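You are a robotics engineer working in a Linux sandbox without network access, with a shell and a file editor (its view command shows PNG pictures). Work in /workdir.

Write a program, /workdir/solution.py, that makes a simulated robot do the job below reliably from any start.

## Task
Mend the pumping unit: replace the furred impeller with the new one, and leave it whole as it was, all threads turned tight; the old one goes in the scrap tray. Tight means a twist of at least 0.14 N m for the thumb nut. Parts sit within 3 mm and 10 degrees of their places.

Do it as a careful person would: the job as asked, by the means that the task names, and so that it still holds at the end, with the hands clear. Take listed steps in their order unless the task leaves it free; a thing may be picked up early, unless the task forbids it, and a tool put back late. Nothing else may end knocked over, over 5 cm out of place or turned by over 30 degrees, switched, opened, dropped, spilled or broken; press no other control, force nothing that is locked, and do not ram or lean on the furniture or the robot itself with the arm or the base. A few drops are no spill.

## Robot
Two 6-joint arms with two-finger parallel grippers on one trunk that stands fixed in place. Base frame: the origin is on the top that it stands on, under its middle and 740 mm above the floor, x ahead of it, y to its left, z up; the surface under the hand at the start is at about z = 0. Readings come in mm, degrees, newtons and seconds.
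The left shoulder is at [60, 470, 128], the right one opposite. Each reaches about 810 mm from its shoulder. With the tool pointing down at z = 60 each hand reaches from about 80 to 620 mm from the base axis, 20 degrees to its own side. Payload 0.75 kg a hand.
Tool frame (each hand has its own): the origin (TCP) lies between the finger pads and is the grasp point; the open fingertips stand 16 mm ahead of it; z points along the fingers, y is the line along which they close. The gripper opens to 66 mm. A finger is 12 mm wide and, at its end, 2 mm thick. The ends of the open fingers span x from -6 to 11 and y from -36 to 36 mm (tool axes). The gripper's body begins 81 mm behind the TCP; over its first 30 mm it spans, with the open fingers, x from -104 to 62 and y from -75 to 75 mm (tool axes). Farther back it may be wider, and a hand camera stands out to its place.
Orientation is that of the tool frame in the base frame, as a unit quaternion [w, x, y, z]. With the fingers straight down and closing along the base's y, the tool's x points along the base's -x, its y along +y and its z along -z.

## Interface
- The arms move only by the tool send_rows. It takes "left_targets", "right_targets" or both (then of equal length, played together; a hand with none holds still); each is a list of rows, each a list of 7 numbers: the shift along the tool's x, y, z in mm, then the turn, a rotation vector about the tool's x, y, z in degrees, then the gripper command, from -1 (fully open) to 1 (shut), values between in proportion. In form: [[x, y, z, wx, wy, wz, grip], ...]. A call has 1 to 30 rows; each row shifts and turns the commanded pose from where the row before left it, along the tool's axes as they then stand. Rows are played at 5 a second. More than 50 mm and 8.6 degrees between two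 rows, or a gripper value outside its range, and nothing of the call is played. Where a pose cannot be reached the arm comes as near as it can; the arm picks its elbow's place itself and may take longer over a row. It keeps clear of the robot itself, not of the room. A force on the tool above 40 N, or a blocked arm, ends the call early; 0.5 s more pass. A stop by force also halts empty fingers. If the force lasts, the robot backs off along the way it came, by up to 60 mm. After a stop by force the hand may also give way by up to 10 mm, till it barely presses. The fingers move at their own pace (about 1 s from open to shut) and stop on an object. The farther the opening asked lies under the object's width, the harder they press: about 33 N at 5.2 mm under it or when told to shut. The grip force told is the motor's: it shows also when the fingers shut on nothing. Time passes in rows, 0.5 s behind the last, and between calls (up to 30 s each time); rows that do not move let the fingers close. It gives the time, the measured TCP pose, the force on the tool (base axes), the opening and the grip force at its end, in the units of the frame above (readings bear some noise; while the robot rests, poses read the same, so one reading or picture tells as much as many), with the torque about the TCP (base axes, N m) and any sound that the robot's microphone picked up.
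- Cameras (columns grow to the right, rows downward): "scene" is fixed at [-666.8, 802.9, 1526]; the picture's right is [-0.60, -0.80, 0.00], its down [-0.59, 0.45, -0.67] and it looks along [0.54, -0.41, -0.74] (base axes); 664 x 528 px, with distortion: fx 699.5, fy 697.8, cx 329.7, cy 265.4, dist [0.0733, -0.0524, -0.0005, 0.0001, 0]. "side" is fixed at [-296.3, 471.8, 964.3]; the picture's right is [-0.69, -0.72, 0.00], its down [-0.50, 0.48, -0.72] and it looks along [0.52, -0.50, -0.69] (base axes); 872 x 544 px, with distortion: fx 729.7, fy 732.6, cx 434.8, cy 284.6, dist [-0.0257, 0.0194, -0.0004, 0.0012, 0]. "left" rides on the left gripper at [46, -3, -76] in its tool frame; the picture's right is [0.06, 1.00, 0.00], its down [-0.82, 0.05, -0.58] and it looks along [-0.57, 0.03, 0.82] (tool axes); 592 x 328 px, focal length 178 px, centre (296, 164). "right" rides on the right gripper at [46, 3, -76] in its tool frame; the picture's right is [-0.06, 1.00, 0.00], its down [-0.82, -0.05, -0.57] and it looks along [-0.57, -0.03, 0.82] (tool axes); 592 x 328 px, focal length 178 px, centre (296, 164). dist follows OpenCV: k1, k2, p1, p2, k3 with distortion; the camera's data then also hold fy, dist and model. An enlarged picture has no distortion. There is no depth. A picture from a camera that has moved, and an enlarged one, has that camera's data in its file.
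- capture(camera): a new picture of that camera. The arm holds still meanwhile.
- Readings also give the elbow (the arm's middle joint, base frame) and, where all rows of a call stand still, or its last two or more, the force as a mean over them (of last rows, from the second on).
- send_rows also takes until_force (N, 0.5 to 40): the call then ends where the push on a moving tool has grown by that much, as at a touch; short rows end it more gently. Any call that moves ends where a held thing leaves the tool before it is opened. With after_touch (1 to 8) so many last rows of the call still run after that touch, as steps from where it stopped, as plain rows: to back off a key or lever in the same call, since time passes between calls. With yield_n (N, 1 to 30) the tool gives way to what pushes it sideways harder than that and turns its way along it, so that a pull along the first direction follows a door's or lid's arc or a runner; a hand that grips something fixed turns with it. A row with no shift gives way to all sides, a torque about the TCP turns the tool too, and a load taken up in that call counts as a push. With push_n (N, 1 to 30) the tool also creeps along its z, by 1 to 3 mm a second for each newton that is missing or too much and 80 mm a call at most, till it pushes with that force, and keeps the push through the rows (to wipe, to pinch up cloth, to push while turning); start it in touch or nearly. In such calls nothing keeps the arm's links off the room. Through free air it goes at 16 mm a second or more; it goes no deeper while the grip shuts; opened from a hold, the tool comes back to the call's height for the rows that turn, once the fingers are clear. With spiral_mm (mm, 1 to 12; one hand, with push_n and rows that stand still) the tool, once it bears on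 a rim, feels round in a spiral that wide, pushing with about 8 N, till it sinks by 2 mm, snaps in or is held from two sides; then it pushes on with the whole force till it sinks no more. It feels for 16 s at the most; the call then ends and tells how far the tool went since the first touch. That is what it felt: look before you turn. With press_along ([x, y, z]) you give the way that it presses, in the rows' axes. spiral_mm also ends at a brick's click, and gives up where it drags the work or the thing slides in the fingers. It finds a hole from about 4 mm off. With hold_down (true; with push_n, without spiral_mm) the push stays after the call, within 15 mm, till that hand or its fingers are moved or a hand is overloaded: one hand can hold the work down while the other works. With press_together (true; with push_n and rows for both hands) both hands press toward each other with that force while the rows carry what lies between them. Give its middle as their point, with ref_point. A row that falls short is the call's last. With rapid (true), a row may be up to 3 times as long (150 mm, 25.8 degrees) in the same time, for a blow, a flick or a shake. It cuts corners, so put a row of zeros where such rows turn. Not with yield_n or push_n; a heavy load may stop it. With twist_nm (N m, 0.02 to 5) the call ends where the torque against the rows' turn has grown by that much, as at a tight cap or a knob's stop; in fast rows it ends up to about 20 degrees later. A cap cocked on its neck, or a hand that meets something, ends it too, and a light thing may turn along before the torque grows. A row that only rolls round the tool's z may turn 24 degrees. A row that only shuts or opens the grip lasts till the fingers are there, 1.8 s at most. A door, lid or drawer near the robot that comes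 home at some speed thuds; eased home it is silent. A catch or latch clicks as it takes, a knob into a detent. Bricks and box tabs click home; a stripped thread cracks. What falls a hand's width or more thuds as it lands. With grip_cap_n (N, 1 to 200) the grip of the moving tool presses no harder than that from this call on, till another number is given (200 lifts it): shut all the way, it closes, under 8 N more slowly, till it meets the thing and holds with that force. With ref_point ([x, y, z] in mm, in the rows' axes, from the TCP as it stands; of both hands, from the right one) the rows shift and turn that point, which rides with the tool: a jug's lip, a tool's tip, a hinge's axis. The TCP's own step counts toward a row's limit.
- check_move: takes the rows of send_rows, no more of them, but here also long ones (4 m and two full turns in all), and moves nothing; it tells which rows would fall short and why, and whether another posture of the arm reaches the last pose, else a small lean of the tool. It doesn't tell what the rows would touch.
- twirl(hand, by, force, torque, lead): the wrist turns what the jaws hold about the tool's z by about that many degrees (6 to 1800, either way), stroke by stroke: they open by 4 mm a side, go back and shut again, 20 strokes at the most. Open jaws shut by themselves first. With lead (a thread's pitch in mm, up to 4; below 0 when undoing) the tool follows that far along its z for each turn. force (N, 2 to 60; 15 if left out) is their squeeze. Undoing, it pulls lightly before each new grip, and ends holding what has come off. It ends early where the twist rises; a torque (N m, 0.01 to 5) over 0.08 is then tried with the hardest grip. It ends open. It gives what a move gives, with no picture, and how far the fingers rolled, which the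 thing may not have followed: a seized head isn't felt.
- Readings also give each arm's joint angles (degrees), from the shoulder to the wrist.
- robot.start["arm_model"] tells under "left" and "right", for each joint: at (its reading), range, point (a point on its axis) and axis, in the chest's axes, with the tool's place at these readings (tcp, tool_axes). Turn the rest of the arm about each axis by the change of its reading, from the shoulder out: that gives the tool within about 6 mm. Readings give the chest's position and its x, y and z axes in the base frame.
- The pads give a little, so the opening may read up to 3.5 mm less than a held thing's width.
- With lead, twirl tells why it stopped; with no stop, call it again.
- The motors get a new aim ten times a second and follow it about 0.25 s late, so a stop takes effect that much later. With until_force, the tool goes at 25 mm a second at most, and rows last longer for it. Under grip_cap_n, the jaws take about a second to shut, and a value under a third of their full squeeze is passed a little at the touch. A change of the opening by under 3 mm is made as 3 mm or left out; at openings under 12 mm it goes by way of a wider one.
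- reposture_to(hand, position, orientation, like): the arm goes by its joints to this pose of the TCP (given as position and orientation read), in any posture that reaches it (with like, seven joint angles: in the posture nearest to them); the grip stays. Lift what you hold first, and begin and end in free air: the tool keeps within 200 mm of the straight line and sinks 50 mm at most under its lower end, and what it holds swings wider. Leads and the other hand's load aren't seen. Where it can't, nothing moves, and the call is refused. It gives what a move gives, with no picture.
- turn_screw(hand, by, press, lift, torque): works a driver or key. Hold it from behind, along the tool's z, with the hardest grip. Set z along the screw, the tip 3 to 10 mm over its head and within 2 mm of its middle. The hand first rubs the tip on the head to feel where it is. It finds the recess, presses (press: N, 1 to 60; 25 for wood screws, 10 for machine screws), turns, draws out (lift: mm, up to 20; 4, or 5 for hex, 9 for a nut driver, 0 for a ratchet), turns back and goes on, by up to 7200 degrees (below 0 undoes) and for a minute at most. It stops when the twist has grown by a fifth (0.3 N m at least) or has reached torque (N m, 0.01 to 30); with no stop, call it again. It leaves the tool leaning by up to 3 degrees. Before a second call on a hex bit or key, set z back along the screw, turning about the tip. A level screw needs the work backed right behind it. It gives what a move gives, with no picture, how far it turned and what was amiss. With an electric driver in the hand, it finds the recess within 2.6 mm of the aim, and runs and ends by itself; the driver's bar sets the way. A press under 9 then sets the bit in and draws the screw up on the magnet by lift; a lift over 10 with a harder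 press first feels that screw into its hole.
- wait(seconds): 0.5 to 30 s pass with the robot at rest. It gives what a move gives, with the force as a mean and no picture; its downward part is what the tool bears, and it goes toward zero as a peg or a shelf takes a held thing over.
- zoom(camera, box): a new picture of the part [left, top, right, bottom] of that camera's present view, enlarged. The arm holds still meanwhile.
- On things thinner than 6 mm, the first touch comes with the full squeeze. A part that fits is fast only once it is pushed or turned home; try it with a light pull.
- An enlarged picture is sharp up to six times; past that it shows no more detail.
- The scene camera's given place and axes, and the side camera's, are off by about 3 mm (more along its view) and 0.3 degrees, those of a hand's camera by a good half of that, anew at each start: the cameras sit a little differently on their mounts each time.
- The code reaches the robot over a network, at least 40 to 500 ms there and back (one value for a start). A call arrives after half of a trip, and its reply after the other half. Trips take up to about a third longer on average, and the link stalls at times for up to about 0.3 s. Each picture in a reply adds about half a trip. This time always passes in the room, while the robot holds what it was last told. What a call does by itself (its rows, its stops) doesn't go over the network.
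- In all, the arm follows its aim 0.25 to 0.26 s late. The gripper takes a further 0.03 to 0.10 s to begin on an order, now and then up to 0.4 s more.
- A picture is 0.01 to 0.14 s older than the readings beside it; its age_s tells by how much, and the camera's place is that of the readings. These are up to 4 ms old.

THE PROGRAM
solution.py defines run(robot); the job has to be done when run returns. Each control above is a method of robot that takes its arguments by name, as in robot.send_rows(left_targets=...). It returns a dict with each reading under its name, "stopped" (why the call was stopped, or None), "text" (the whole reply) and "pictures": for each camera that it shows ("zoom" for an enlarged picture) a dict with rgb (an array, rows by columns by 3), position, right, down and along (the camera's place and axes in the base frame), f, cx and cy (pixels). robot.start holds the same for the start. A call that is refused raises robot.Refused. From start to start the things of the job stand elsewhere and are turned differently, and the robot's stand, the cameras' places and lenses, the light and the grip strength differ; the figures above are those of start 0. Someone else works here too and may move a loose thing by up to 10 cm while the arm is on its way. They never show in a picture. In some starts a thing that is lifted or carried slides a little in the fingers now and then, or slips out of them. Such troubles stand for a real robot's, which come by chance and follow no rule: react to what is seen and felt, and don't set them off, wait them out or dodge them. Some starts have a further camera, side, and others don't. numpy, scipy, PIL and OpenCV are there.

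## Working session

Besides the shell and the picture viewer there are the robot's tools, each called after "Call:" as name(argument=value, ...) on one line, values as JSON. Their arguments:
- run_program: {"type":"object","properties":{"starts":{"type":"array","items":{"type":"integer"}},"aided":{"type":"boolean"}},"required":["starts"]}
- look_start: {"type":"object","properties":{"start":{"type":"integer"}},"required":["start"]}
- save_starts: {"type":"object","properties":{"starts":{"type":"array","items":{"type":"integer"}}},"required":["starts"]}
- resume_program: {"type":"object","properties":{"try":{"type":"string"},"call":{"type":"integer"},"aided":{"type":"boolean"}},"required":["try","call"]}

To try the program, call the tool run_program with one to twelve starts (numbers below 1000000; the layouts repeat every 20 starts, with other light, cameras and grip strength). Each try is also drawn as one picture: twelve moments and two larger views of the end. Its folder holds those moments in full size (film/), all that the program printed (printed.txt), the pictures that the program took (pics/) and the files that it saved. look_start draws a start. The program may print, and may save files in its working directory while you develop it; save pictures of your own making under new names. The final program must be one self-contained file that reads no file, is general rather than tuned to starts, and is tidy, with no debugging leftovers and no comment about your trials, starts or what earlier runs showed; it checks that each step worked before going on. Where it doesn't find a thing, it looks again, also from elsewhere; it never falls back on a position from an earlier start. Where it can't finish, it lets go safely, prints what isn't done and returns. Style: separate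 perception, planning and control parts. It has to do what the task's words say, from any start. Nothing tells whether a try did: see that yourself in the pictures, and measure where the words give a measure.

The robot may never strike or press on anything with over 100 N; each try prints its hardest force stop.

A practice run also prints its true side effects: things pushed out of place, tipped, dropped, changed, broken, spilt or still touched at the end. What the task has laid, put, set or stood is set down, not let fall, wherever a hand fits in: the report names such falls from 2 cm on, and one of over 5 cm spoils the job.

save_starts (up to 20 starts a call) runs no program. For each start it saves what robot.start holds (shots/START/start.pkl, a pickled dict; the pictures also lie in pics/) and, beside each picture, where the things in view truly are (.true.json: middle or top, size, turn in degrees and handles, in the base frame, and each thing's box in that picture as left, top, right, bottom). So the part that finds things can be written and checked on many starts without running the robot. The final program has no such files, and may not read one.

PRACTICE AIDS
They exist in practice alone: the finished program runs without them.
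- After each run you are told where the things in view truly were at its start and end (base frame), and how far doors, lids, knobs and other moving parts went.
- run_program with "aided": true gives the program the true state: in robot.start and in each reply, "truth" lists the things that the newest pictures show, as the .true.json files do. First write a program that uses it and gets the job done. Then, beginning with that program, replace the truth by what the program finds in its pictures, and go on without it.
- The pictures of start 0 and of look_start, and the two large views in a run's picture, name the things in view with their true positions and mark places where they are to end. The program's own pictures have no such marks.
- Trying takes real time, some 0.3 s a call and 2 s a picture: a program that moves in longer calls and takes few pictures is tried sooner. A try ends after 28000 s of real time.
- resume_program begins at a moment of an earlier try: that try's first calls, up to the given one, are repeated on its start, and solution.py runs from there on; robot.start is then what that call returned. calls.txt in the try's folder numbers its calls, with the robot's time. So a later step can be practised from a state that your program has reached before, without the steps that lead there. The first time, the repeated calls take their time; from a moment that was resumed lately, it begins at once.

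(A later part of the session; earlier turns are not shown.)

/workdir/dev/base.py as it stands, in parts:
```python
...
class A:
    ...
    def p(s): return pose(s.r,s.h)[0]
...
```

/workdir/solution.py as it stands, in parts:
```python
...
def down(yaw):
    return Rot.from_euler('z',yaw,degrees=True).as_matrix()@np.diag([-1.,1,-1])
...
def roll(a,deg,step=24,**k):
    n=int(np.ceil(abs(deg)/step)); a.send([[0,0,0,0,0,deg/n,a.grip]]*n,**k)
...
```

View /workdir/pics/m.png

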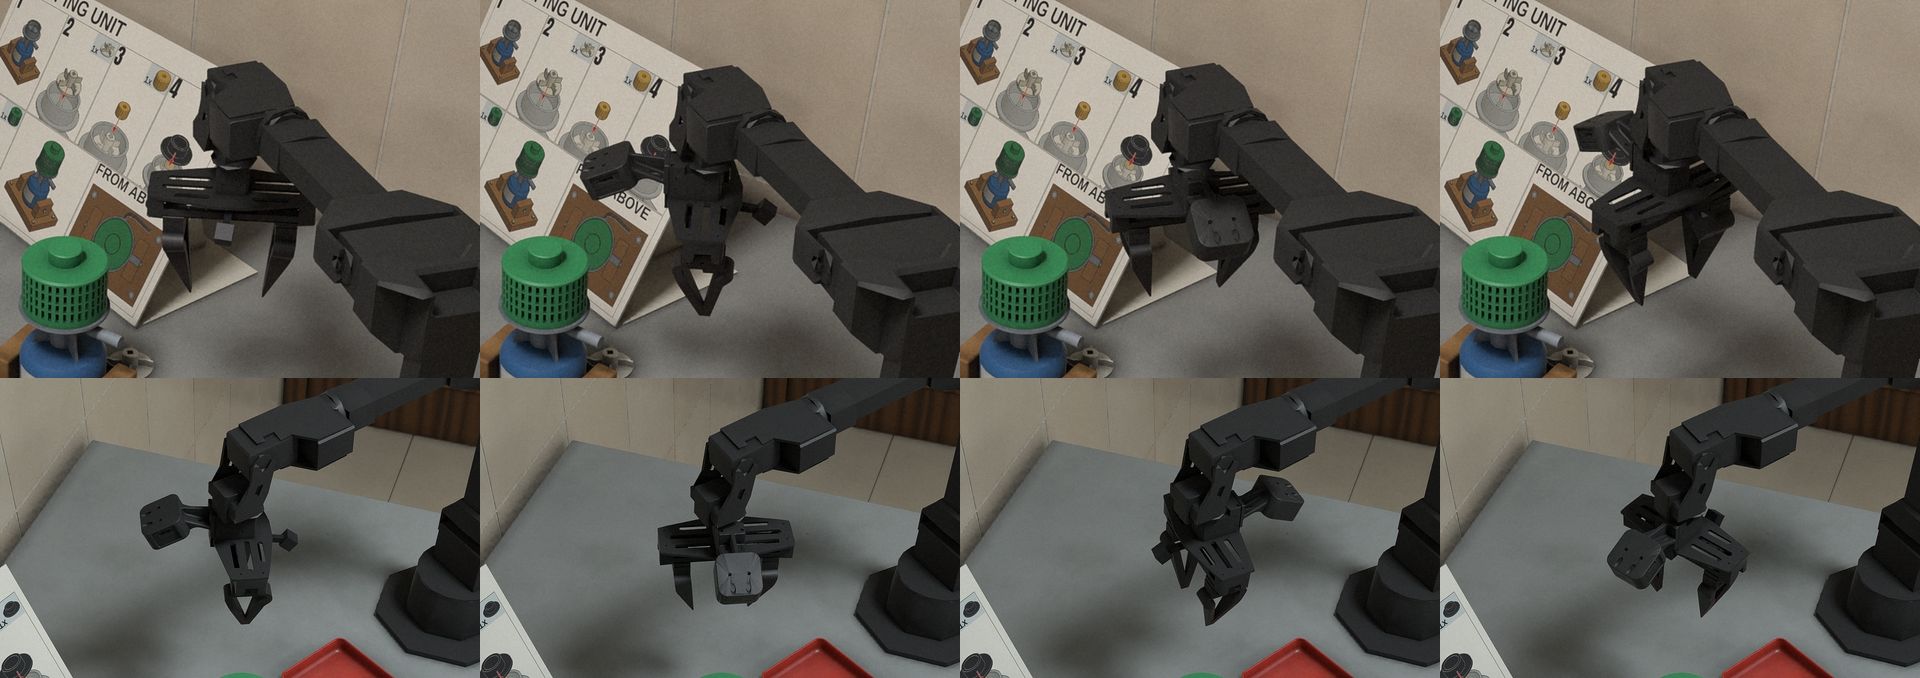

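```bash
mkdir -p /workdir/src && cd /workdir && cat > src/a_geometry.py <<'E'
import cv2
import numpy as np
from scipy import ndimage
from scipy.optimize import least_squares
from scipy.spatial.transform import Rotation

# ----------------------------------------------------------------------------
# Geometry (mm, degrees, newtons; a pose is a 4 x 4 matrix)
# ----------------------------------------------------------------------------

UP = np.array([0.0, 0.0, 1.0])


def rotation(vector):
    return cv2.Rodrigues(np.radians(np.asarray(vector, float)))[0]


def rotation_vector(matrix):
    return Rotation.from_matrix(matrix[:3, :3]).as_rotvec(degrees=True)


def make_pose(position=(0, 0, 0), matrix=None):
    pose = np.eye(4)
    pose[:3, 3] = position
    if matrix is not None:
        pose[:3, :3] = matrix
    return pose


def upright(position, yaw=0.0):
    return make_pose(position, rotation(UP * yaw))


def pointing_down(position, yaw=0.0):
    return make_pose(position, rotation(UP * yaw) @ np.diag([-1.0, 1.0, -1.0]))


def shifted(pose, shift):
    return make_pose(pose[:3, 3] + shift, pose[:3, :3])


def turned(pose, vector):
    """The pose turned about its own origin by a rotation vector in base axes."""
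    return make_pose(pose[:3, 3], rotation(vector) @ pose[:3, :3])


def inverse(pose):
    return make_pose(-pose[:3, :3].T @ pose[:3, 3], pose[:3, :3].T)


def transform(pose, points):
    return np.asarray(points, float) @ pose[:3, :3].T + pose[:3, 3]


def difference(goal, pose):
    """Shift and turn, in base axes, that take pose to goal."""
    return np.r_[goal[:3, 3] - pose[:3, 3], rotation_vector(goal[:3, :3] @ pose[:3, :3].T)]


def yaw_of(pose):
    """Yaw of an upright part or of a tool that points down."""
    return np.degrees(np.arctan2(-pose[0, 1], pose[1, 1]))


def tilt_of(pose):
    return np.degrees(np.arccos(min(1.0, abs(pose[2, 2]))))


def wrap(angle, period=360.0):
    return (angle + period / 2) % period - period / 2


def heading(angle):
    return np.array([np.cos(np.radians(angle)), np.sin(np.radians(angle)), 0.0])


class Kinematics:
    """One arm: waist, shoulder, elbow, forearm roll, wrist pitch, wrist roll."""

    JOINTS = [0, 1, 3, 4, 5, 6]

    def __init__(self, model, chest):
        self.zero = np.array(model["at"], float)[self.JOINTS]
        self.range = np.array(model["range"], float)[self.JOINTS]
        self.points = transform(chest, model["point"])[self.JOINTS]
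        axes = np.array(model["axis"], float)[self.JOINTS] @ chest[:3, :3].T
        self.axes = axes / np.linalg.norm(axes, axis=1)[:, None]
        tool_axes = Rotation.from_matrix(np.array(model["tool_axes"]).T).as_matrix()
        self.tool = chest @ make_pose(model["tcp"], tool_axes)
        self.shoulder, elbow, wrist = self.points[[1, 2, 4]]
        self.hand_length = np.linalg.norm(self.tool[:3, 3] - wrist)
        self.stretch = np.linalg.norm(elbow - self.shoulder) + np.linalg.norm(wrist - elbow)

    def chain(self, joints):
        """The tool's pose, and a point on each joint's axis and its direction."""
        link, points, axes = np.eye(4), [], []
        for point, axis, angle in zip(self.points, self.axes, joints - self.zero):
            points.append(transform(link, point))
            axes.append(link[:3, :3] @ axis)
            turn = rotation(axis * angle)
            link = link @ make_pose(point - turn @ point, turn)
        return link @ self.tool, np.array(points), np.array(axes)

    def forward(self, joints):
        return self.chain(joints)[0]

    def jacobian(self, joints):
        """Tool shift (mm) and turn (degrees) for each degree of each joint."""
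        pose, points, axes = self.chain(joints)
        return np.vstack([np.radians(np.cross(axes, pose[:3, 3] - points).T), axes.T])

    def solve(self, pose, seed):
        joints = np.array(seed, float)
        for _ in range(40):
            error = difference(pose, self.forward(joints))
            if np.abs(error).max() < 1e-3:
                break
            step = np.linalg.lstsq(self.jacobian(joints), error, rcond=1e-6)[0]
            joints += step / max(1.0, np.abs(step[:5]).max() / 20)
        return joints

    def spare_reach(self, pose):
        wrist = pose[:3, 3] - pose[:3, 2] * self.hand_length
        return self.stretch - np.linalg.norm(wrist - self.shoulder)

    def within_reach(self, pose, spare=7.0):
        """The pose, with the tool leaning outward if it is too far away otherwise."""
        outward = (pose[:3, 3] - self.shoulder) * [1, 1, 0]
        axis = np.cross(outward, UP) / np.linalg.norm(outward)
        for _ in range(90):
            missing = spare - self.spare_reach(pose)
            if missing < 0.05:
                break
            pose = turned(pose, axis * min(1.0, missing / 3.5))
        return pose
E
cat > dev/arm0.py <<'E'
class Arm:
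    SLACK = np.array([0.1, 0.75, 0.36, 0.1, 0.12, 0.1])
    GIVE = np.array([0, 0.58, 0.32, 0, 0.54, 0])
    TORQUE_BIAS = np.array([0, -0.35, -0.15, 0, 0, 0])

    def __init__(self, robot, side, start):
        self.robot, self.side = robot, side
        chest = make_pose(start["chest position"], Rotation.from_matrix(np.array(start["chest axes"]).T).as_matrix())
        self.kin = Kinematics(start["arm_model"][side], chest)
        self.grip = -1.0
        self.read(start)
        self.aim = self.joints.copy()
    def read(self, reply):
        get = lambda name: np.array(reply[f"{self.side}_{name}"], float)
        self.reply = reply
        read = make_pose(get("position"), Rotation.from_quat(np.roll(get("orientation"), -1)).as_matrix())
        self.readpose = read
        self.joints = self.kin.solve(read, get("joint angles")[Kinematics.JOINTS])
        self.force = get("mean force" if f"{self.side}_mean force" in reply else "contact_force")
        self.torque = get("ft_torque")
        self.opening = float(get("opening"))
    def joint_torques(self):
        J = self.kin.jacobian(self.joints)
        moment = self.torque - np.cross(self.readpose[:3, 2] * 0.2, self.force)
        return -(np.degrees(J[:3].T @ self.force) / 1000 + J[3:].T @ moment) - self.TORQUE_BIAS
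    def play(self, path, hold=4, **options):
        rows = []; last = self.kin.forward(self.aim)
        for joints in path:
            pose = self.kin.forward(joints); step = inverse(last) @ pose
            rows.append([*step[:3, 3].tolist(), *rotation_vector(step).tolist(), self.grip]); last = pose
        rows += [[0, 0, 0, 0, 0, 0, self.grip]] * hold
        n = -(-len(rows) // 30); 
        for part in np.array_split(np.array(rows), n):
            self.read(self.robot.send_rows(**{f"{self.side}_targets": part.tolist()}, **options))
        if len(path): self.aim = np.array(path[-1])
    def sync(self):
        lead = np.where(self.GIVE > 0, self.GIVE * self.joint_torques(), np.clip(self.aim - self.joints, -self.SLACK, self.SLACK))
        self.aim = self.joints + lead
    def go(self, goal, step=30):
        start = self.kin.forward(self.joints); goal = self.kin.within_reach(goal)
        end = self.kin.solve(goal, self.joints); end[5] = wrap(end[5])
        d = goal[:3, 3] - start[:3, 3]; tilt = np.degrees(np.cross(start[:3, 2], goal[:3, 2]))
        n = int(max(2, np.ceil(max(np.linalg.norm(d) / step, (np.abs(end - self.joints)[[0, 5]].sum() + np.linalg.norm(tilt)) / 6.5))))
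        lead = self.aim - self.joints; q = self.joints; path = []
        for s in np.arange(1, n + 1) / n:
            q1 = self.kin.solve(self.kin.within_reach(turned(shifted(start, d * s), tilt * s)), q) if s < 1 else end.copy()
            q1[5] = self.joints[5] + (end[5] - self.joints[5]) * s
            lead = np.clip(lead + (q1 - q) * 4, -self.SLACK, self.SLACK); q = q1; path.append(q + lead)
        self.play(path); self.sync()
        return difference(self.kin.forward(self.joints), goal)
E
cat > dev/e23.py <<'E'
import pickle
np.set_printoptions(precision=1,suppress=True)
def run(robot):
    st=robot.start
    P=np.array([t for t in st['truth'] if t['name']=='strainer'][0]['centre'])*[1,1,0]
    side='left' if P[1]>10 else 'right'; s=1 if side=='left' else -1
    o=Arm(robot,'left' if s<0 else 'right',st); o.go(pointing_down([270,-s*440,330]))
    a=Arm(robot,side,st); log=[]; cam0=st['pictures'][side]
    sh=a.kin.shoulder*[1,1,0]; u=(P-sh)/np.linalg.norm(P-sh); v=np.cross(UP,u); y0=np.degrees(np.arctan2(u[1],u[0]))
    views=[(-40,0,290,0),(0,0,250,0),(0,0,250,90),(0,0,250,150),(0,0,250,-90),(0,0,250,-150),(0,0,235,0),(0,0,255,0),(-100,0,270,0),(-140,0,330,0),(-80,70,260,-30),(-80,-70,260,30),(-170,0,240,0),(0,0,250,0)]
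    for r,t,z,y in views:
        e=a.go(pointing_down(P+u*r+v*t+UP*z,y0+y)); print(e)
        C=a.readpose@make_pose([46,-3*s,-76],np.array([[.06*s,1,0],[-.82,.05*s,-.58],[-.57,.03*s,.82]]).T)
        pts=np.array([[x,y,20] for x in(-65,65) for y in (-95,95)]+[[x,y,190] for x in(-43,43) for y in (-43,43)])+P
        d=transform(inverse(C),pts); px=d[:,:2]/d[:,2:]*178+[296,164]
        box=np.clip(np.r_[px.min(0)-16,px.max(0)+16],0,[592,328,592,328])
        rr=robot.zoom(camera=side,box=[int(b) for b in box])
        log.append(dict(pic=rr['pictures']['zoom'],pose=a.readpose,joints=a.joints,tau=a.joint_torques(),opening=a.opening,truth=rr['truth']))
    pickle.dump(dict(log=log,side=side,P=P,start={k:v for k,v in st.items()}),open('survey.pkl','wb'))
E
cat src/a_geometry.py dev/arm0.py dev/e23.py > solution.py; python3 -c "
import pickle;st=pickle.load(open('shots/9/start.pkl','rb'));print(list(st)); print({k:v for k,v in st['pictures']['left'].items() if k!='rgb'})"
```

```text
['stopped', 'text', 't', 'left_position', 'left_orientation', 'left_contact_force', 'left_ft_torque', 'left_opening', 'left_finger_force', 'left_joint angles', 'left_elbow', 'right_position', 'right_orientation', 'right_contact_force', 'right_ft_torque', 'right_opening', 'right_finger_force', 'right_joint angles', 'right_elbow', 'chest position', 'chest axes', 'pictures', 'arm_model']
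{'position': array([253.1, 467.7, 403. ]), 'right': array([-0.0575,  0.9984,  0.0041]), 'down': array([0.8185, 0.0447, 0.5729]), 'along': array([ 0.5717,  0.0363, -0.8196]), 'f': 177.9, 'cx': 296.0, 'cy': 164.0, 'age_s': 0.022}
```

Call:
run_program(starts=[20,21,22,25,26,28,32,33,35,37], aided=true)

```text
start 20: the program ran to its end; ended at 59 s after 30 calls; force stops 0; side effects: none; picture: runs/029_start20/film.png
truly, at the start (base frame, mm): new impeller middle [332.0, -177.0, 11.0], turned -7.0 degrees; inlet cover middle [250.0, 0.0, 166.0], turned -90.0 degrees; strainer middle [250.0, 0.0, 168.0], turned -90.0 degrees; scrap top [282.0, -312.0, 4.0], turned -79.0 degrees; leaflet middle [431.0, 332.0, 133.0], turned -85.0 degrees; scrap tray middle [282.0, -312.0, 13.0], turned -79.0 degrees
truly, at the end (base frame, mm): new impeller middle [332.0, -177.0, 11.0], turned -7.0 degrees; inlet cover middle [250.0, 0.0, 166.0], turned -90.0 degrees; strainer middle [250.0, 0.0, 168.0], turned -90.0 degrees; scrap top [282.0, -312.0, 4.0], turned -79.0 degrees; leaflet middle [431.0, 332.0, 133.0], turned -85.0 degrees; scrap tray middle [282.0, -312.0, 13.0], turned -79.0 degrees
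[-1.2  1.6 -7.9 -1.1 -0.4 -0.2]
[ 0.9  2.3  1.8 -0.2 -0.   0.4]
[ 1.1  0.6 -5.  -0.1  0.  -0. ]
[-0.4  0.1  3.3  0.7 -0.3 -0.1]
[ 1.2  1.   1.6 -0.  -0.   0.3]
[ 0.5  1.1 -7.  -0.5  0.3  0. ]
[ 0.3  1.1 -4.  -0.9  0.5 -0.4]
[ 0.5  0.3 -4.3 -0.3  0.1  0.2]
[-1.9  0.  -1.8 -0.2 -0.1  0.2]
[ 1.1 -1.   0.8  0.3  0.   0.2]
[-0.8 -1.5  1.2 -0.3 -0.1  0.1]
[-1.5  0.7 -0.   0.5  0.2  0.1]
[ 2.4  1.   2.1  0.2 -0.4 -0.2]
[ 0.9  0.7 -1.1 -0.  -0.2  0.2]

start 21: the program ran to its end; ended at 57 s after 30 calls; force stops 0; side effects: none; picture: runs/029_start21/film.png
truly, at the start (base frame, mm): new impeller middle [271.0, 243.0, 11.0], turned -50.0 degrees; inlet cover middle [250.0, 100.0, 166.0], turned -90.0 degrees; strainer middle [250.0, 100.0, 168.0], turned -90.0 degrees; scrap top [175.0, -111.0, 4.0], turned -44.0 degrees; leaflet middle [495.0, 480.0, 133.0], turned -75.0 degrees
truly, at the end (base frame, mm): new impeller middle [271.0, 243.0, 11.0], turned -50.0 degrees; inlet cover middle [250.0, 100.0, 166.0], turned -90.0 degrees; strainer middle [250.0, 100.0, 168.0], turned -90.0 degrees; scrap top [175.0, -111.0, 4.0], turned -44.0 degrees; scrap tray middle [175.0, -111.0, 13.0], turned -44.0 degrees
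[-0.1 -0.1 -2.4  0.5 -0.3  0.2]
[-0.8 -1.1 -0.7  0.2 -0.1 -0.5]
[0.6 0.1 0.1 0.1 0.1 0.2]
[ 0.6  0.2 -2.2  0.2  0.2 -0.1]
[-0.9  0.4  1.7 -0.1  0.1  0.1]
[ 0.4 -0.3  1.4 -0.4 -0.2  0.3]
[-0.9  0.7 -0.3  0.4  0.2 -0.2]
[-0.   0.   1.7 -0.5 -0.1  0.2]
[ 0.4  0.  -0.3  0.1 -0.2 -0.1]
[ 0.4  1.6  0.2 -0.5 -0.4 -0.1]
[-0.5 -0.1  0.9  0.2  0.3  0.4]
[-0.2  0.1  0.  -0.1 -0.3 -0.3]
[-0.3 -0.3  0.7 -0.5  0.  -0. ]
[-2.2 -0.4 -1.5 -0.   0.   0.1]

start 22: the program ran to its end; ended at 59 s after 30 calls; force stops 0; side effects: none; picture: runs/029_start22/film.png
truly, at the start (base frame, mm): new impeller middle [94.0, -108.0, 11.0], turned -62.0 degrees; inlet cover middle [200.0, 50.0, 166.0], turned -90.0 degrees; strainer middle [200.0, 50.0, 168.0], turned -90.0 degrees; scrap top [264.0, -276.0, 4.0], turned -60.0 degrees; scrap tray middle [264.0, -276.0, 13.0], turned -60.0 degrees; leaflet middle [516.0, 339.0, 133.0], turned -97.0 degrees
truly, at the end (base frame, mm): new impeller middle [94.0, -108.0, 11.0], turned -62.0 degrees; inlet cover middle [200.0, 50.0, 166.0], turned -90.0 degrees; strainer middle [200.0, 50.0, 168.0], turned -90.0 degrees; scrap top [264.0, -276.0, 4.0], turned -60.0 degrees; scrap tray middle [264.0, -276.0, 13.0], turned -60.0 degrees; leaflet middle [516.0, 339.0, 133.0], turned -97.0 degrees
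[ 2.  -1.7 -4.1  1.2 -0.1  0. ]
[ 1.2 -0.1 -1.3  0.2 -0.3 -0.1]
[-0.9 -1.6 -2.5 -0.   0.2 -0. ]
[-0.6 -1.   0.1 -0.3 -0.2  0.1]
[-0.7  0.4  3.7 -0.3 -0.2  0.3]
[-0.5  0.1  0.   0.1 -0.   0.1]
[ 0.5 -0.7 -0.8  0.2  0.  -0.2]
[-0.6  0.9 -0.6 -0.4  0.  -0.2]
[-1.6 -1.1 -1.3  0.1  0.1 -0.2]
[-0.4 -0.4  0.5  0.2  0.   0.2]
[ 0.2  1.7  0.2  0.2 -0.   0.3]
[-0.4  0.8  1.8 -0.1 -0.3 -0.2]
[ 0.  -1.4 -1.  -0.2  0.3  0.1]
[ 0.6  0.6 -0.5 -0.1  0.3 -0.1]

start 25: the program ran to its end; ended at 68 s after 30 calls; force stops 0; side effects: none; picture: runs/029_start25/film.png
truly, at the start (base frame, mm): new impeller middle [286.0, 6.0, 11.0], turned 38.0 degrees; inlet cover middle [150.0, 50.0, 166.0], turned -90.0 degrees; strainer middle [150.0, 50.0, 168.0], turned -90.0 degrees; scrap top [69.0, -218.0, 4.0], turned -76.0 degrees; leaflet middle [453.0, 352.0, 133.0], turned -97.0 degrees; scrap tray middle [69.0, -218.0, 13.0], turned -76.0 degrees
truly, at the end (base frame, mm): new impeller middle [286.0, 6.0, 11.0], turned 38.0 degrees; inlet cover middle [150.0, 50.0, 166.0], turned -90.0 degrees; strainer middle [150.0, 50.0, 168.0], turned -90.0 degrees; scrap top [69.0, -218.0, 4.0], turned -76.0 degrees; scrap tray middle [69.0, -218.0, 13.0], turned -76.0 degrees
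[ 1.3 -0.7 -7.1  1.2 -0.2  0.4]
[ 0.2  0.2  0.2  0.3 -0.4 -0. ]
[-0.3 -1.4 -0.8 -0.   0.2 -0.3]
[-0.8 -0.1 -2.7  0.4  0.   0.2]
[-0.2 -0.4  1.3 -0.5 -0.   0.2]
[-0.4  0.5  3.9 -0.3 -0.  -0.1]
[ 0.2 -0.8 -2.2  0.1  0.1 -0.5]
[-0.5  0.1  1.1 -0.2 -0.   0.2]
[-0.3  0.6  1.2  0.  -0.   0.2]
[ 0.4  0.5 -0.3 -0.2 -0.   0.2]
[-1.4  1.   0.8  0.2  0.3  0.1]
[ 0.6 -0.3 -1.3 -0.1 -0.5 -0.3]
[-2.   0.5  2.2 -0.6  0.  -0.1]
[ 1.9 -0.9 -1.2  0.1  0.1 -0.1]

start 26: the program ran to its end; ended at 60 s after 30 calls; force stops 0; side effects: none; picture: runs/029_start26/film.png
truly, at the start (base frame, mm): new impeller middle [183.0, 89.0, 11.0], turned 50.0 degrees; inlet cover middle [300.0, 100.0, 166.0], turned -90.0 degrees; strainer middle [300.0, 100.0, 168.0], turned -90.0 degrees; scrap top [313.0, -129.0, 4.0], turned -92.0 degrees; scrap tray middle [313.0, -129.0, 13.0], turned -92.0 degrees; leaflet middle [525.0, 462.0, 133.0], turned -104.0 degrees
truly, at the end (base frame, mm): new impeller middle [183.0, 89.0, 11.0], turned 50.0 degrees; inlet cover middle [300.0, 100.0, 166.0], turned -90.0 degrees; strainer middle [300.0, 100.0, 168.0], turned -90.0 degrees; scrap top [313.0, -129.0, 4.0], turned -92.0 degrees; scrap tray middle [313.0, -129.0, 13.0], turned -92.0 degrees
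[-0.1  0.2 -1.1  0.2 -0.3  0.2]
[-0.5 -2.1  0.1  0.2  0.1 -0.3]
[ 0.1  0.  -4.8  0.4  0.1 -0.2]
[ 2.1 -0.   1.9 -0.4 -0.1 -0.2]
[-1.   2.5 -2.8  0.6  0.4  0.4]
[ 0.2 -0.1 -0.8 -0.1 -0.1  0.1]
[-1.  -2.2  0.6 -0.1  0.2 -0.2]
[-0.4  0.5 -1.4 -0.3 -0.2  0.2]
[-0.1  0.7 -1.6  0.1 -0.1  0.2]
[ 1.2 -1.8  0.3  0.3  0.1  0.2]
[-1.2  1.6  2.2 -0.4  0.2 -0.2]
[-1.3  0.7  1.   0.2 -0.2 -0.1]
[-1.3 -0.  -1.  -0.1 -0.2  0.1]
[ 1.1 -0.4 -3.3 -0.2  0.3  0.2]

start 28: the program ran to its end; ended at 57 s after 30 calls; force stops 0; side effects: none; picture: runs/029_start28/film.png
truly, at the start (base frame, mm): new impeller middle [118.0, -172.0, 11.0], turned -97.0 degrees; inlet cover middle [200.0, 0.0, 166.0], turned -90.0 degrees; strainer middle [200.0, 0.0, 168.0], turned -90.0 degrees; scrap top [233.0, -327.0, 4.0], turned -73.0 degrees; leaflet middle [416.0, 348.0, 133.0], turned -82.0 degrees; scrap tray middle [233.0, -327.0, 13.0], turned -73.0 degrees
truly, at the end (base frame, mm): new impeller middle [118.0, -172.0, 11.0], turned -97.0 degrees; inlet cover middle [200.0, 0.0, 166.0], turned -90.0 degrees; strainer middle [200.0, 0.0, 168.0], turned -90.0 degrees; scrap top [233.0, -327.0, 4.0], turned -73.0 degrees; leaflet middle [416.0, 348.0, 133.0], turned -82.0 degrees; scrap tray middle [233.0, -327.0, 13.0], turned -73.0 degrees
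[ 1.8  0.2 -4.3 -1.  -0.3 -0.1]
[ 0.1 -0.1  0.9 -0.4 -0.3 -0.1]
[-1.   2.6 -6.6 -0.2  0.3  0.2]
[-0.7  1.2 -3.1 -0.3  0.1 -0. ]
[-0.3  0.3  4.5  0.5 -0.1  0.2]
[-0.1 -0.8  1.  -0.2  0.1  0. ]
[ 0.   0.8 -5.4 -0.8  0.3 -0.5]
[-0.  -0.8  2.2  0.2 -0.3  0.3]
[-0.   0.6 -1.6  0.1 -0.1  0.1]
[-0.7  0.5 -0.2  0.3 -0.2  0.3]
[ 1.2 -2.6  2.  -0.1 -0.  -0. ]
[-1.6 -0.2  0.3  0.2  0.4 -0.1]
[ 2.3 -2.7 -1.  -0.  -0.3 -0.1]
[ 1.6  5.3 -1.8 -0.  -0.2 -0.1]

start 32: the program ran to its end; ended at 68 s after 30 calls; force stops 0; side effects: none; picture: runs/029_start32/film.png
truly, at the start (base frame, mm): new impeller middle [140.0, -221.0, 11.0], turned -125.0 degrees; inlet cover middle [150.0, 0.0, 166.0], turned -90.0 degrees; strainer middle [150.0, 0.0, 168.0], turned -90.0 degrees; scrap top [289.0, -251.0, 4.0], turned -94.0 degrees; leaflet middle [424.0, 301.0, 133.0], turned -89.0 degrees; scrap tray middle [289.0, -251.0, 13.0], turned -94.0 degrees
truly, at the end (base frame, mm): new impeller middle [140.0, -221.0, 11.0], turned -125.0 degrees; inlet cover middle [150.0, 0.0, 166.0], turned -90.0 degrees; strainer middle [150.0, 0.0, 168.0], turned -90.0 degrees; scrap top [289.0, -251.0, 4.0], turned -94.0 degrees; leaflet middle [424.0, 301.0, 133.0], turned -89.0 degrees; scrap tray middle [289.0, -251.0, 13.0], turned -94.0 degrees
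[-1.3  0.7 -6.  -1.  -0.7 -0.3]
[-0.   1.7  0.8  0.   0.   0.3]
[-0.1  0.8 -4.6 -0.2  0.2  0. ]
[-0.2  0.4 -1.  -0.1 -0.   0.4]
[ 0.2 -0.7  5.5  0.3 -0.1  0.6]
[ 0.8  0.1 -1.9  0.1 -0.1 -0.6]
[-0.1  0.5 -0.6 -0.3  0.2 -0.1]
[ 0.3 -1.3  2.2  0.4 -0.1 -0.1]
[ 0.8 -0.9 -0.9  0.   0.2  0.3]
[-0.4  1.8  3.6  0.3 -0.2 -0.1]
[-1.5 -2.3 -0.2 -0.  -0.3  0.4]
[-2.   0.3  0.7  0.4  0.4 -0.4]
[-0.2 -2.4  1.4 -0.3 -0.2  0.3]
[ 0.6  1.2 -0.2  0.1 -0.2 -0.2]

start 33: the program ran to its end; ended at 57 s after 30 calls; force stops 0; side effects: none; picture: runs/029_start33/film.png
truly, at the start (base frame, mm): new impeller middle [345.0, -74.0, 11.0], turned 129.0 degrees; inlet cover middle [250.0, -50.0, 166.0], turned -90.0 degrees; strainer middle [250.0, -50.0, 168.0], turned -90.0 degrees; scrap top [164.0, -258.0, 4.0], turned -121.0 degrees; scrap tray middle [164.0, -258.0, 13.0], turned -121.0 degrees
truly, at the end (base frame, mm): new impeller middle [345.0, -74.0, 11.0], turned 129.0 degrees; inlet cover middle [250.0, -50.0, 166.0], turned -90.0 degrees; strainer middle [250.0, -50.0, 168.0], turned -90.0 degrees; scrap top [164.0, -258.0, 4.0], turned -121.0 degrees; scrap tray middle [164.0, -258.0, 13.0], turned -121.0 degrees; leaflet middle [561.0, 126.0, 133.0], turned -108.0 degrees
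[-0.2  0.6 -4.5 -0.9  0.1 -0.3]
[-0.2  1.   0.4 -0.3 -0.2  0.4]
[ 0.3  0.8 -3.4 -0.  -0.1  0.1]
[ 0.6  0.1  1.8  0.1 -0.1 -0.1]
[-1.  -0.9  3.2  0.1  0.1  0.1]
[-0.1 -1.   0.3 -0.2 -0.   0.2]
[ 0.2  0.8 -0.3 -0.2  0.1  0.1]
[-0.2 -1.4  1.2  0.3 -0.2 -0.2]
[ 0.7  0.2 -0.2  0.1 -0.1 -0.2]
[-0.3 -0.2 -0.1  0.1  0.1  0.3]
[-0.2 -0.7  1.5 -0.1 -0.4 -0.1]
[-0.6  0.5 -0.8  0.   0.7 -0.1]
[ 1.4 -1.5  0.2  0.1 -0.4 -0. ]
[-1.2  0.5 -1.  -0.3  0.1  0.1]

start 35: the program ran to its end; ended at 60 s after 30 calls; force stops 0; side effects: none; picture: runs/029_start35/film.png
truly, at the start (base frame, mm): new impeller middle [143.0, -33.0, 11.0], turned -115.0 degrees; inlet cover middle [300.0, 100.0, 166.0], turned -90.0 degrees; strainer middle [300.0, 100.0, 168.0], turned -90.0 degrees; scrap top [225.0, -186.0, 4.0], turned -121.0 degrees; scrap tray middle [225.0, -186.0, 13.0], turned -121.0 degrees; leaflet middle [507.0, 315.0, 133.0], turned -81.0 degrees
truly, at the end (base frame, mm): new impeller middle [143.0, -33.0, 11.0], turned -115.0 degrees; inlet cover middle [300.0, 100.0, 166.0], turned -90.0 degrees; strainer middle [300.0, 100.0, 168.0], turned -90.0 degrees; scrap top [225.0, -186.0, 4.0], turned -121.0 degrees; leaflet middle [507.0, 315.0, 133.0], turned -81.0 degrees; scrap tray middle [225.0, -186.0, 13.0], turned -121.0 degrees
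[ 0.8 -1.6 -5.8  1.1 -0.1  0.1]
[-1.8 -0.5  0.   0.4  0.   0. ]
[ 1.4 -0.8 -3.5  0.1  0.1  0. ]
[ 0.2  0.3  1.3  0.  -0.3 -0.2]
[ 0.5  0.9  0.4 -0.3  0.2  0.4]
[ 0.4  0.8  1.2  0.  -0.4  0.1]
[ 0.2 -0.1 -1.1  0.3 -0.  -0.6]
[-0.9 -0.1 -0.  -0.4 -0.   0.2]
[-0.1  0.1  2.3 -0.3 -0.1  0.2]
[-0.3 -0.4 -0.1 -0.4 -0.2 -0.2]
[0.6 1.1 0.4 0.2 0.2 0. ]
[ 0.1  0.  -0.3  0.1 -0.1  0.1]
[-0.9  0.4  2.1 -0.6 -0.1  0.2]
[ 0.5 -1.1 -1.5  0.4  0.2 -0.2]

start 37: the program ran to its end; ended at 70 s after 30 calls; force stops 0; side effects: none; picture: runs/029_start37/film.png
truly, at the start (base frame, mm): new impeller middle [236.0, -114.0, 11.0], turned -34.0 degrees; inlet cover middle [300.0, 50.0, 166.0], turned -90.0 degrees; strainer middle [300.0, 50.0, 168.0], turned -90.0 degrees; scrap top [392.0, -151.0, 4.0], turned -111.0 degrees; leaflet middle [493.0, 420.0, 133.0], turned -105.0 degrees; scrap tray middle [392.0, -151.0, 13.0], turned -111.0 degrees
truly, at the end (base frame, mm): new impeller middle [236.0, -114.0, 11.0], turned -34.0 degrees; inlet cover middle [300.0, 50.0, 166.0], turned -90.0 degrees; strainer middle [300.0, 50.0, 168.0], turned -90.0 degrees; scrap top [392.0, -151.0, 4.0], turned -111.0 degrees; scrap tray middle [392.0, -151.0, 13.0], turned -111.0 degrees; leaflet middle [493.0, 420.0, 133.0], turned -105.0 degrees
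[ 1.9 -3.2 -8.4  1.   0.1  0.1]
[-2.   1.1  4.  -0.  -0.3 -0.3]
[ 0.3 -0.4 -1.7  0.1 -0.2 -0.3]
[-0.2 -0.5  2.5 -0.2  0.1  0.1]
[ 1.  -0.2  0.9  0.  -0.   0.4]
[-0.7  0.  -1.2  0.4  0.2 -0. ]
[-0.5 -0.7 -5.2  0.2  0.3 -0.2]
[-0.7  0.1  1.7 -0.4 -0.  -0.2]
[-0.1 -0.6  3.1 -0.2  0.1  0.2]
[ 0.9  1.7 -2.1  0.2 -0.4  0.3]
[-1.1 -0.4  2.2 -0.2 -0.1 -0.1]
[-0.2 -0.  -0.6  0.4 -0.1 -0.2]
[-2.7 -1.2 -0.5 -0.4  0.1  0.4]
[-0.4 -1.3  0.9 -0.2  0.1  0.1]
```

```bash
cd /workdir; python3 - <<'E'
import pickle,numpy as np
from PIL import Image
import sys; sys.path.insert(0,'dev')
ims=[]
for s in (20,21,22,25,26,28,32,33,35,37):
    L=pickle.load(open(f'runs/029_start{s}/survey.pkl','rb'))['log']
    for k in (1,2): ims.append(L[k]['pic']['rgb'])
W=np.vstack([np.hstack(ims[i:i+4]) for i in range(0,20,4)])
Image.fromarray(W).resize((1900,int(W.shape[0]*1900/W.shape[1])),Image.LANCZOS).save('pics/m.png')
E
```

```text
(no output)
```

View /workdir/pics/m.png

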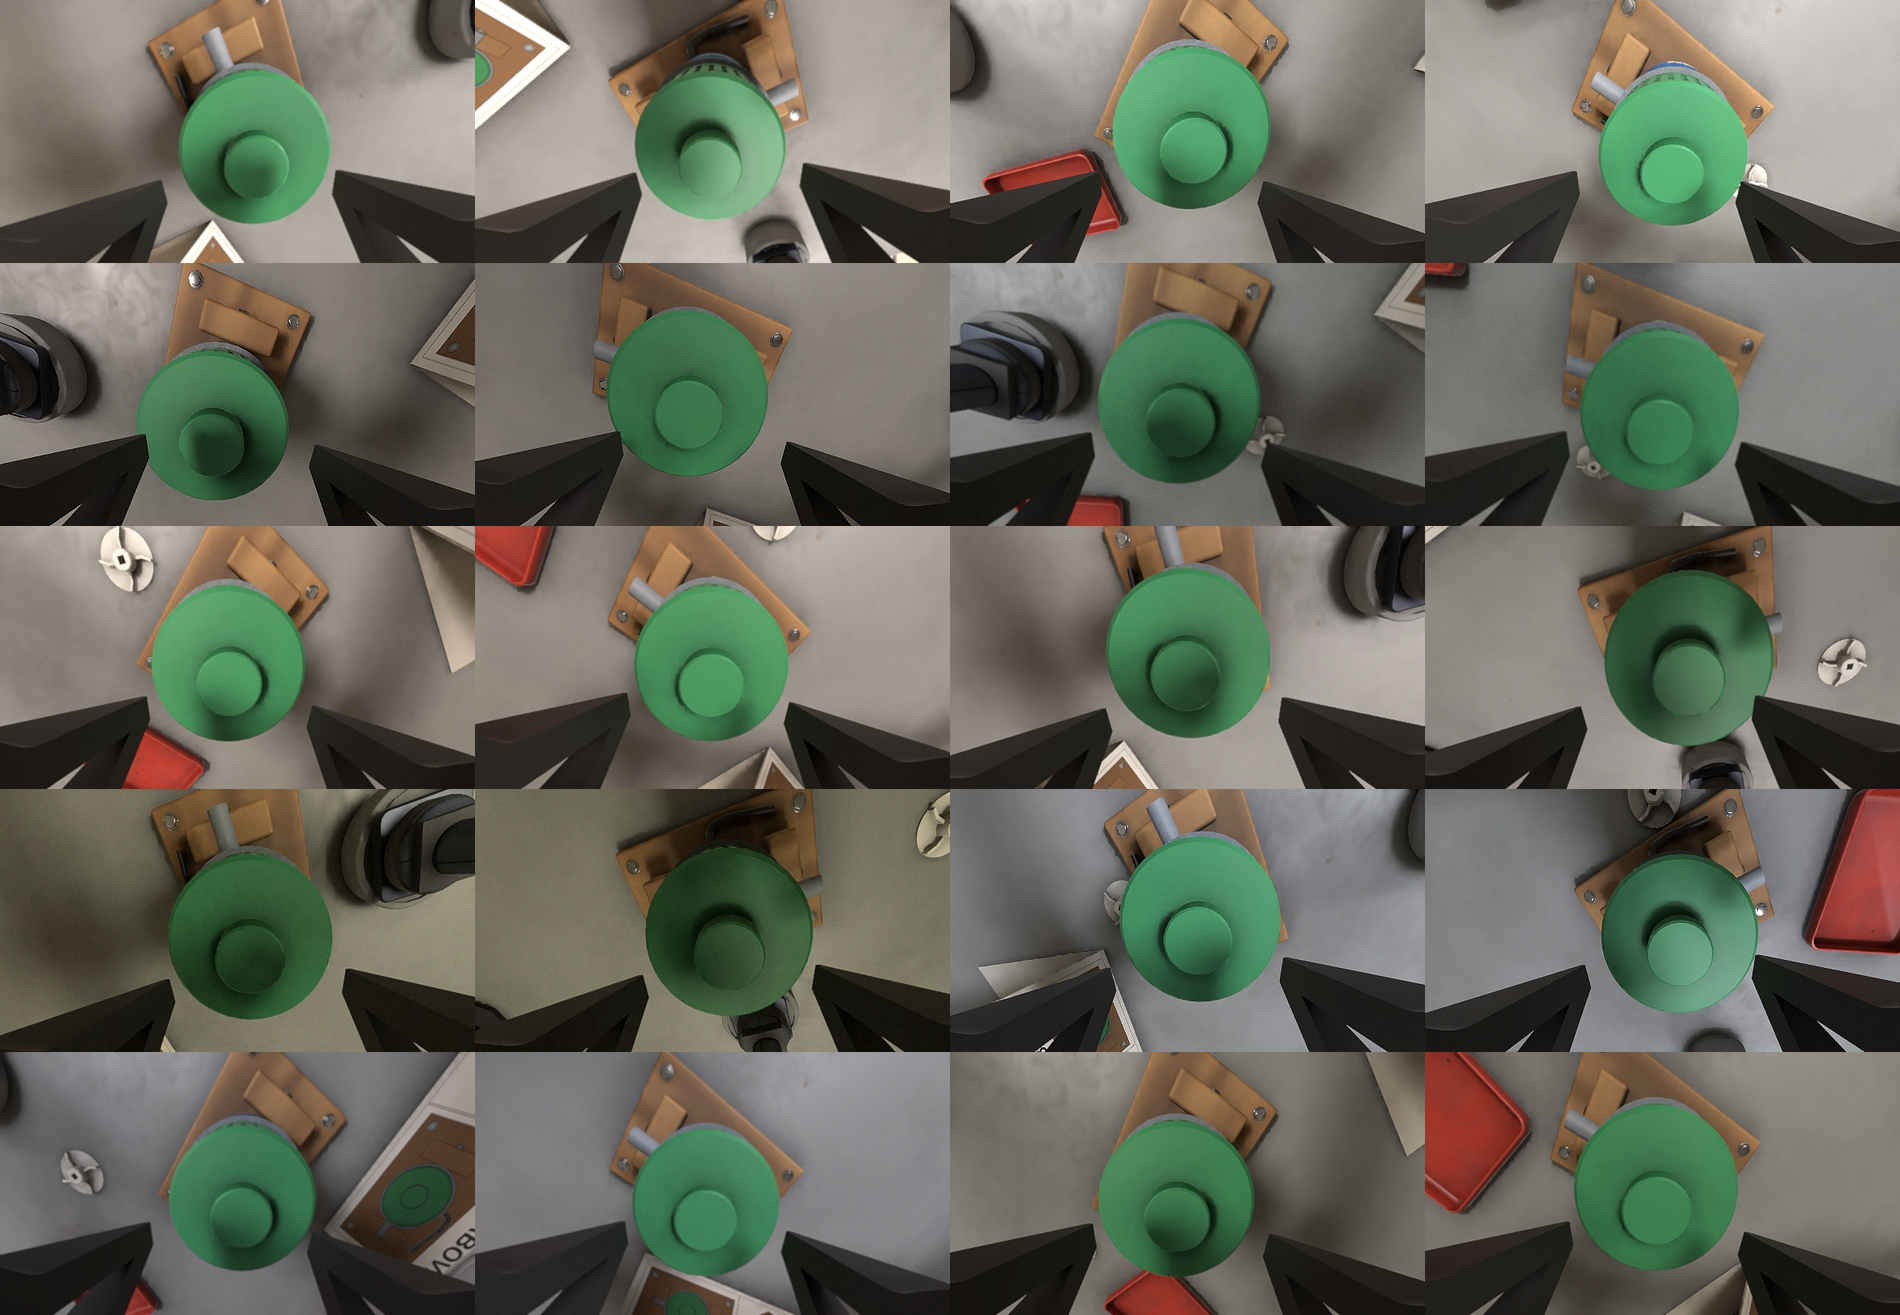

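```bash
cd /workdir; cat > dev/lib.py <<'E'
import sys,pickle,glob,json
sys.path.insert(0,'/workdir/dev')
for _f in sorted(glob.glob('/workdir/src/*.py')): exec(compile(open(_f).read(),_f,'exec'))
from PIL import Image
np.set_printoptions(precision=2,suppress=True,linewidth=170)
def load(f): return pickle.load(open(f,'rb'))
def campose(p): return make_pose(p['position'],Rotation.from_matrix(np.array([p['right'],p['down'],p['along']]).T).as_matrix())
def toolpose(r,h): return make_pose(r[h+'_position'],Rotation.from_quat(np.roll(r[h+'_orientation'],-1)).as_matrix())
def sheet(ims,cols,width=1900,out='/workdir/pics/m.png'):
    ims=list(ims); h=max(i.shape[0] for i in ims); w=max(i.shape[1] for i in ims)
    ims=[np.pad(i,((0,h-i.shape[0]),(0,w-i.shape[1]),(0,0))) for i in ims]
    while len(ims)%cols: ims.append(np.zeros_like(ims[0]))
    W=np.vstack([np.hstack(ims[i:i+cols]) for i in range(0,len(ims),cols)])
    im=Image.fromarray(W)
    if W.shape[1]>width: im=im.resize((width,int(W.shape[0]*width/W.shape[1])),Image.LANCZOS)
    im.save(out)
E
python3 - <<'E'
exec(open('/workdir/dev/lib.py').read())
for h in ('left','right'):
    M=[inverse(toolpose(st,h))@campose(st['pictures'][h]) for st in (load(f'shots/{s}/start.pkl') for s in range(20))]
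    print(h,np.mean(M,0).round(4).tolist(),np.std(M,0).max())
print([ (load(f'shots/{s}/start.pkl')['pictures']['left']['f'],load(f'shots/{s}/start.pkl')['pictures']['left']['rgb'].shape) for s in range(6)])
ims=[]
for f in ('019_start9/g1z','026_start9/k0','022_start9/i1','022_start9/i2'):
    d=load(f'runs/{f}.pkl'); p=d['pic']; print(f,p['f'],p['cx'],p['cy'],d['state']['left_opening'])
    ims.append(np.clip(cv2.resize(p['rgb'],None,fx=1.6,fy=1.6,interpolation=cv2.INTER_CUBIC)*1.5,0,255).astype(np.uint8))
sheet(ims,2)
E
```

```text
left [[0.0598, -0.8168, -0.5739, 46.5082], [0.9982, 0.0489, 0.0344, -2.7274], [-0.0, -0.5749, 0.8182, -76.4636], [0.0, 0.0, 0.0, 1.0]] 0.6978892237457064
right [[-0.0601, -0.8168, -0.5738, 46.4677], [0.9982, -0.0494, -0.0341, 2.7385], [-0.0005, -0.5748, 0.8183, -75.3946], [0.0, 0.0, 0.0, 1.0]] 0.18795969297975976
[(177.9, (328, 592, 3)), (177.9, (328, 592, 3)), (177.9, (328, 592, 3)), (177.9, (328, 592, 3)), (177.9, (328, 592, 3)), (177.9, (328, 592, 3))]
019_start9/g1z 648.5 296.0 451.9 36.7
026_start9/k0 449.0 296.0 312.9 65.9
022_start9/i1 583.7 296.0 308.3 29.6
022_start9/i2 583.7 296.0 242.7 29.2
```

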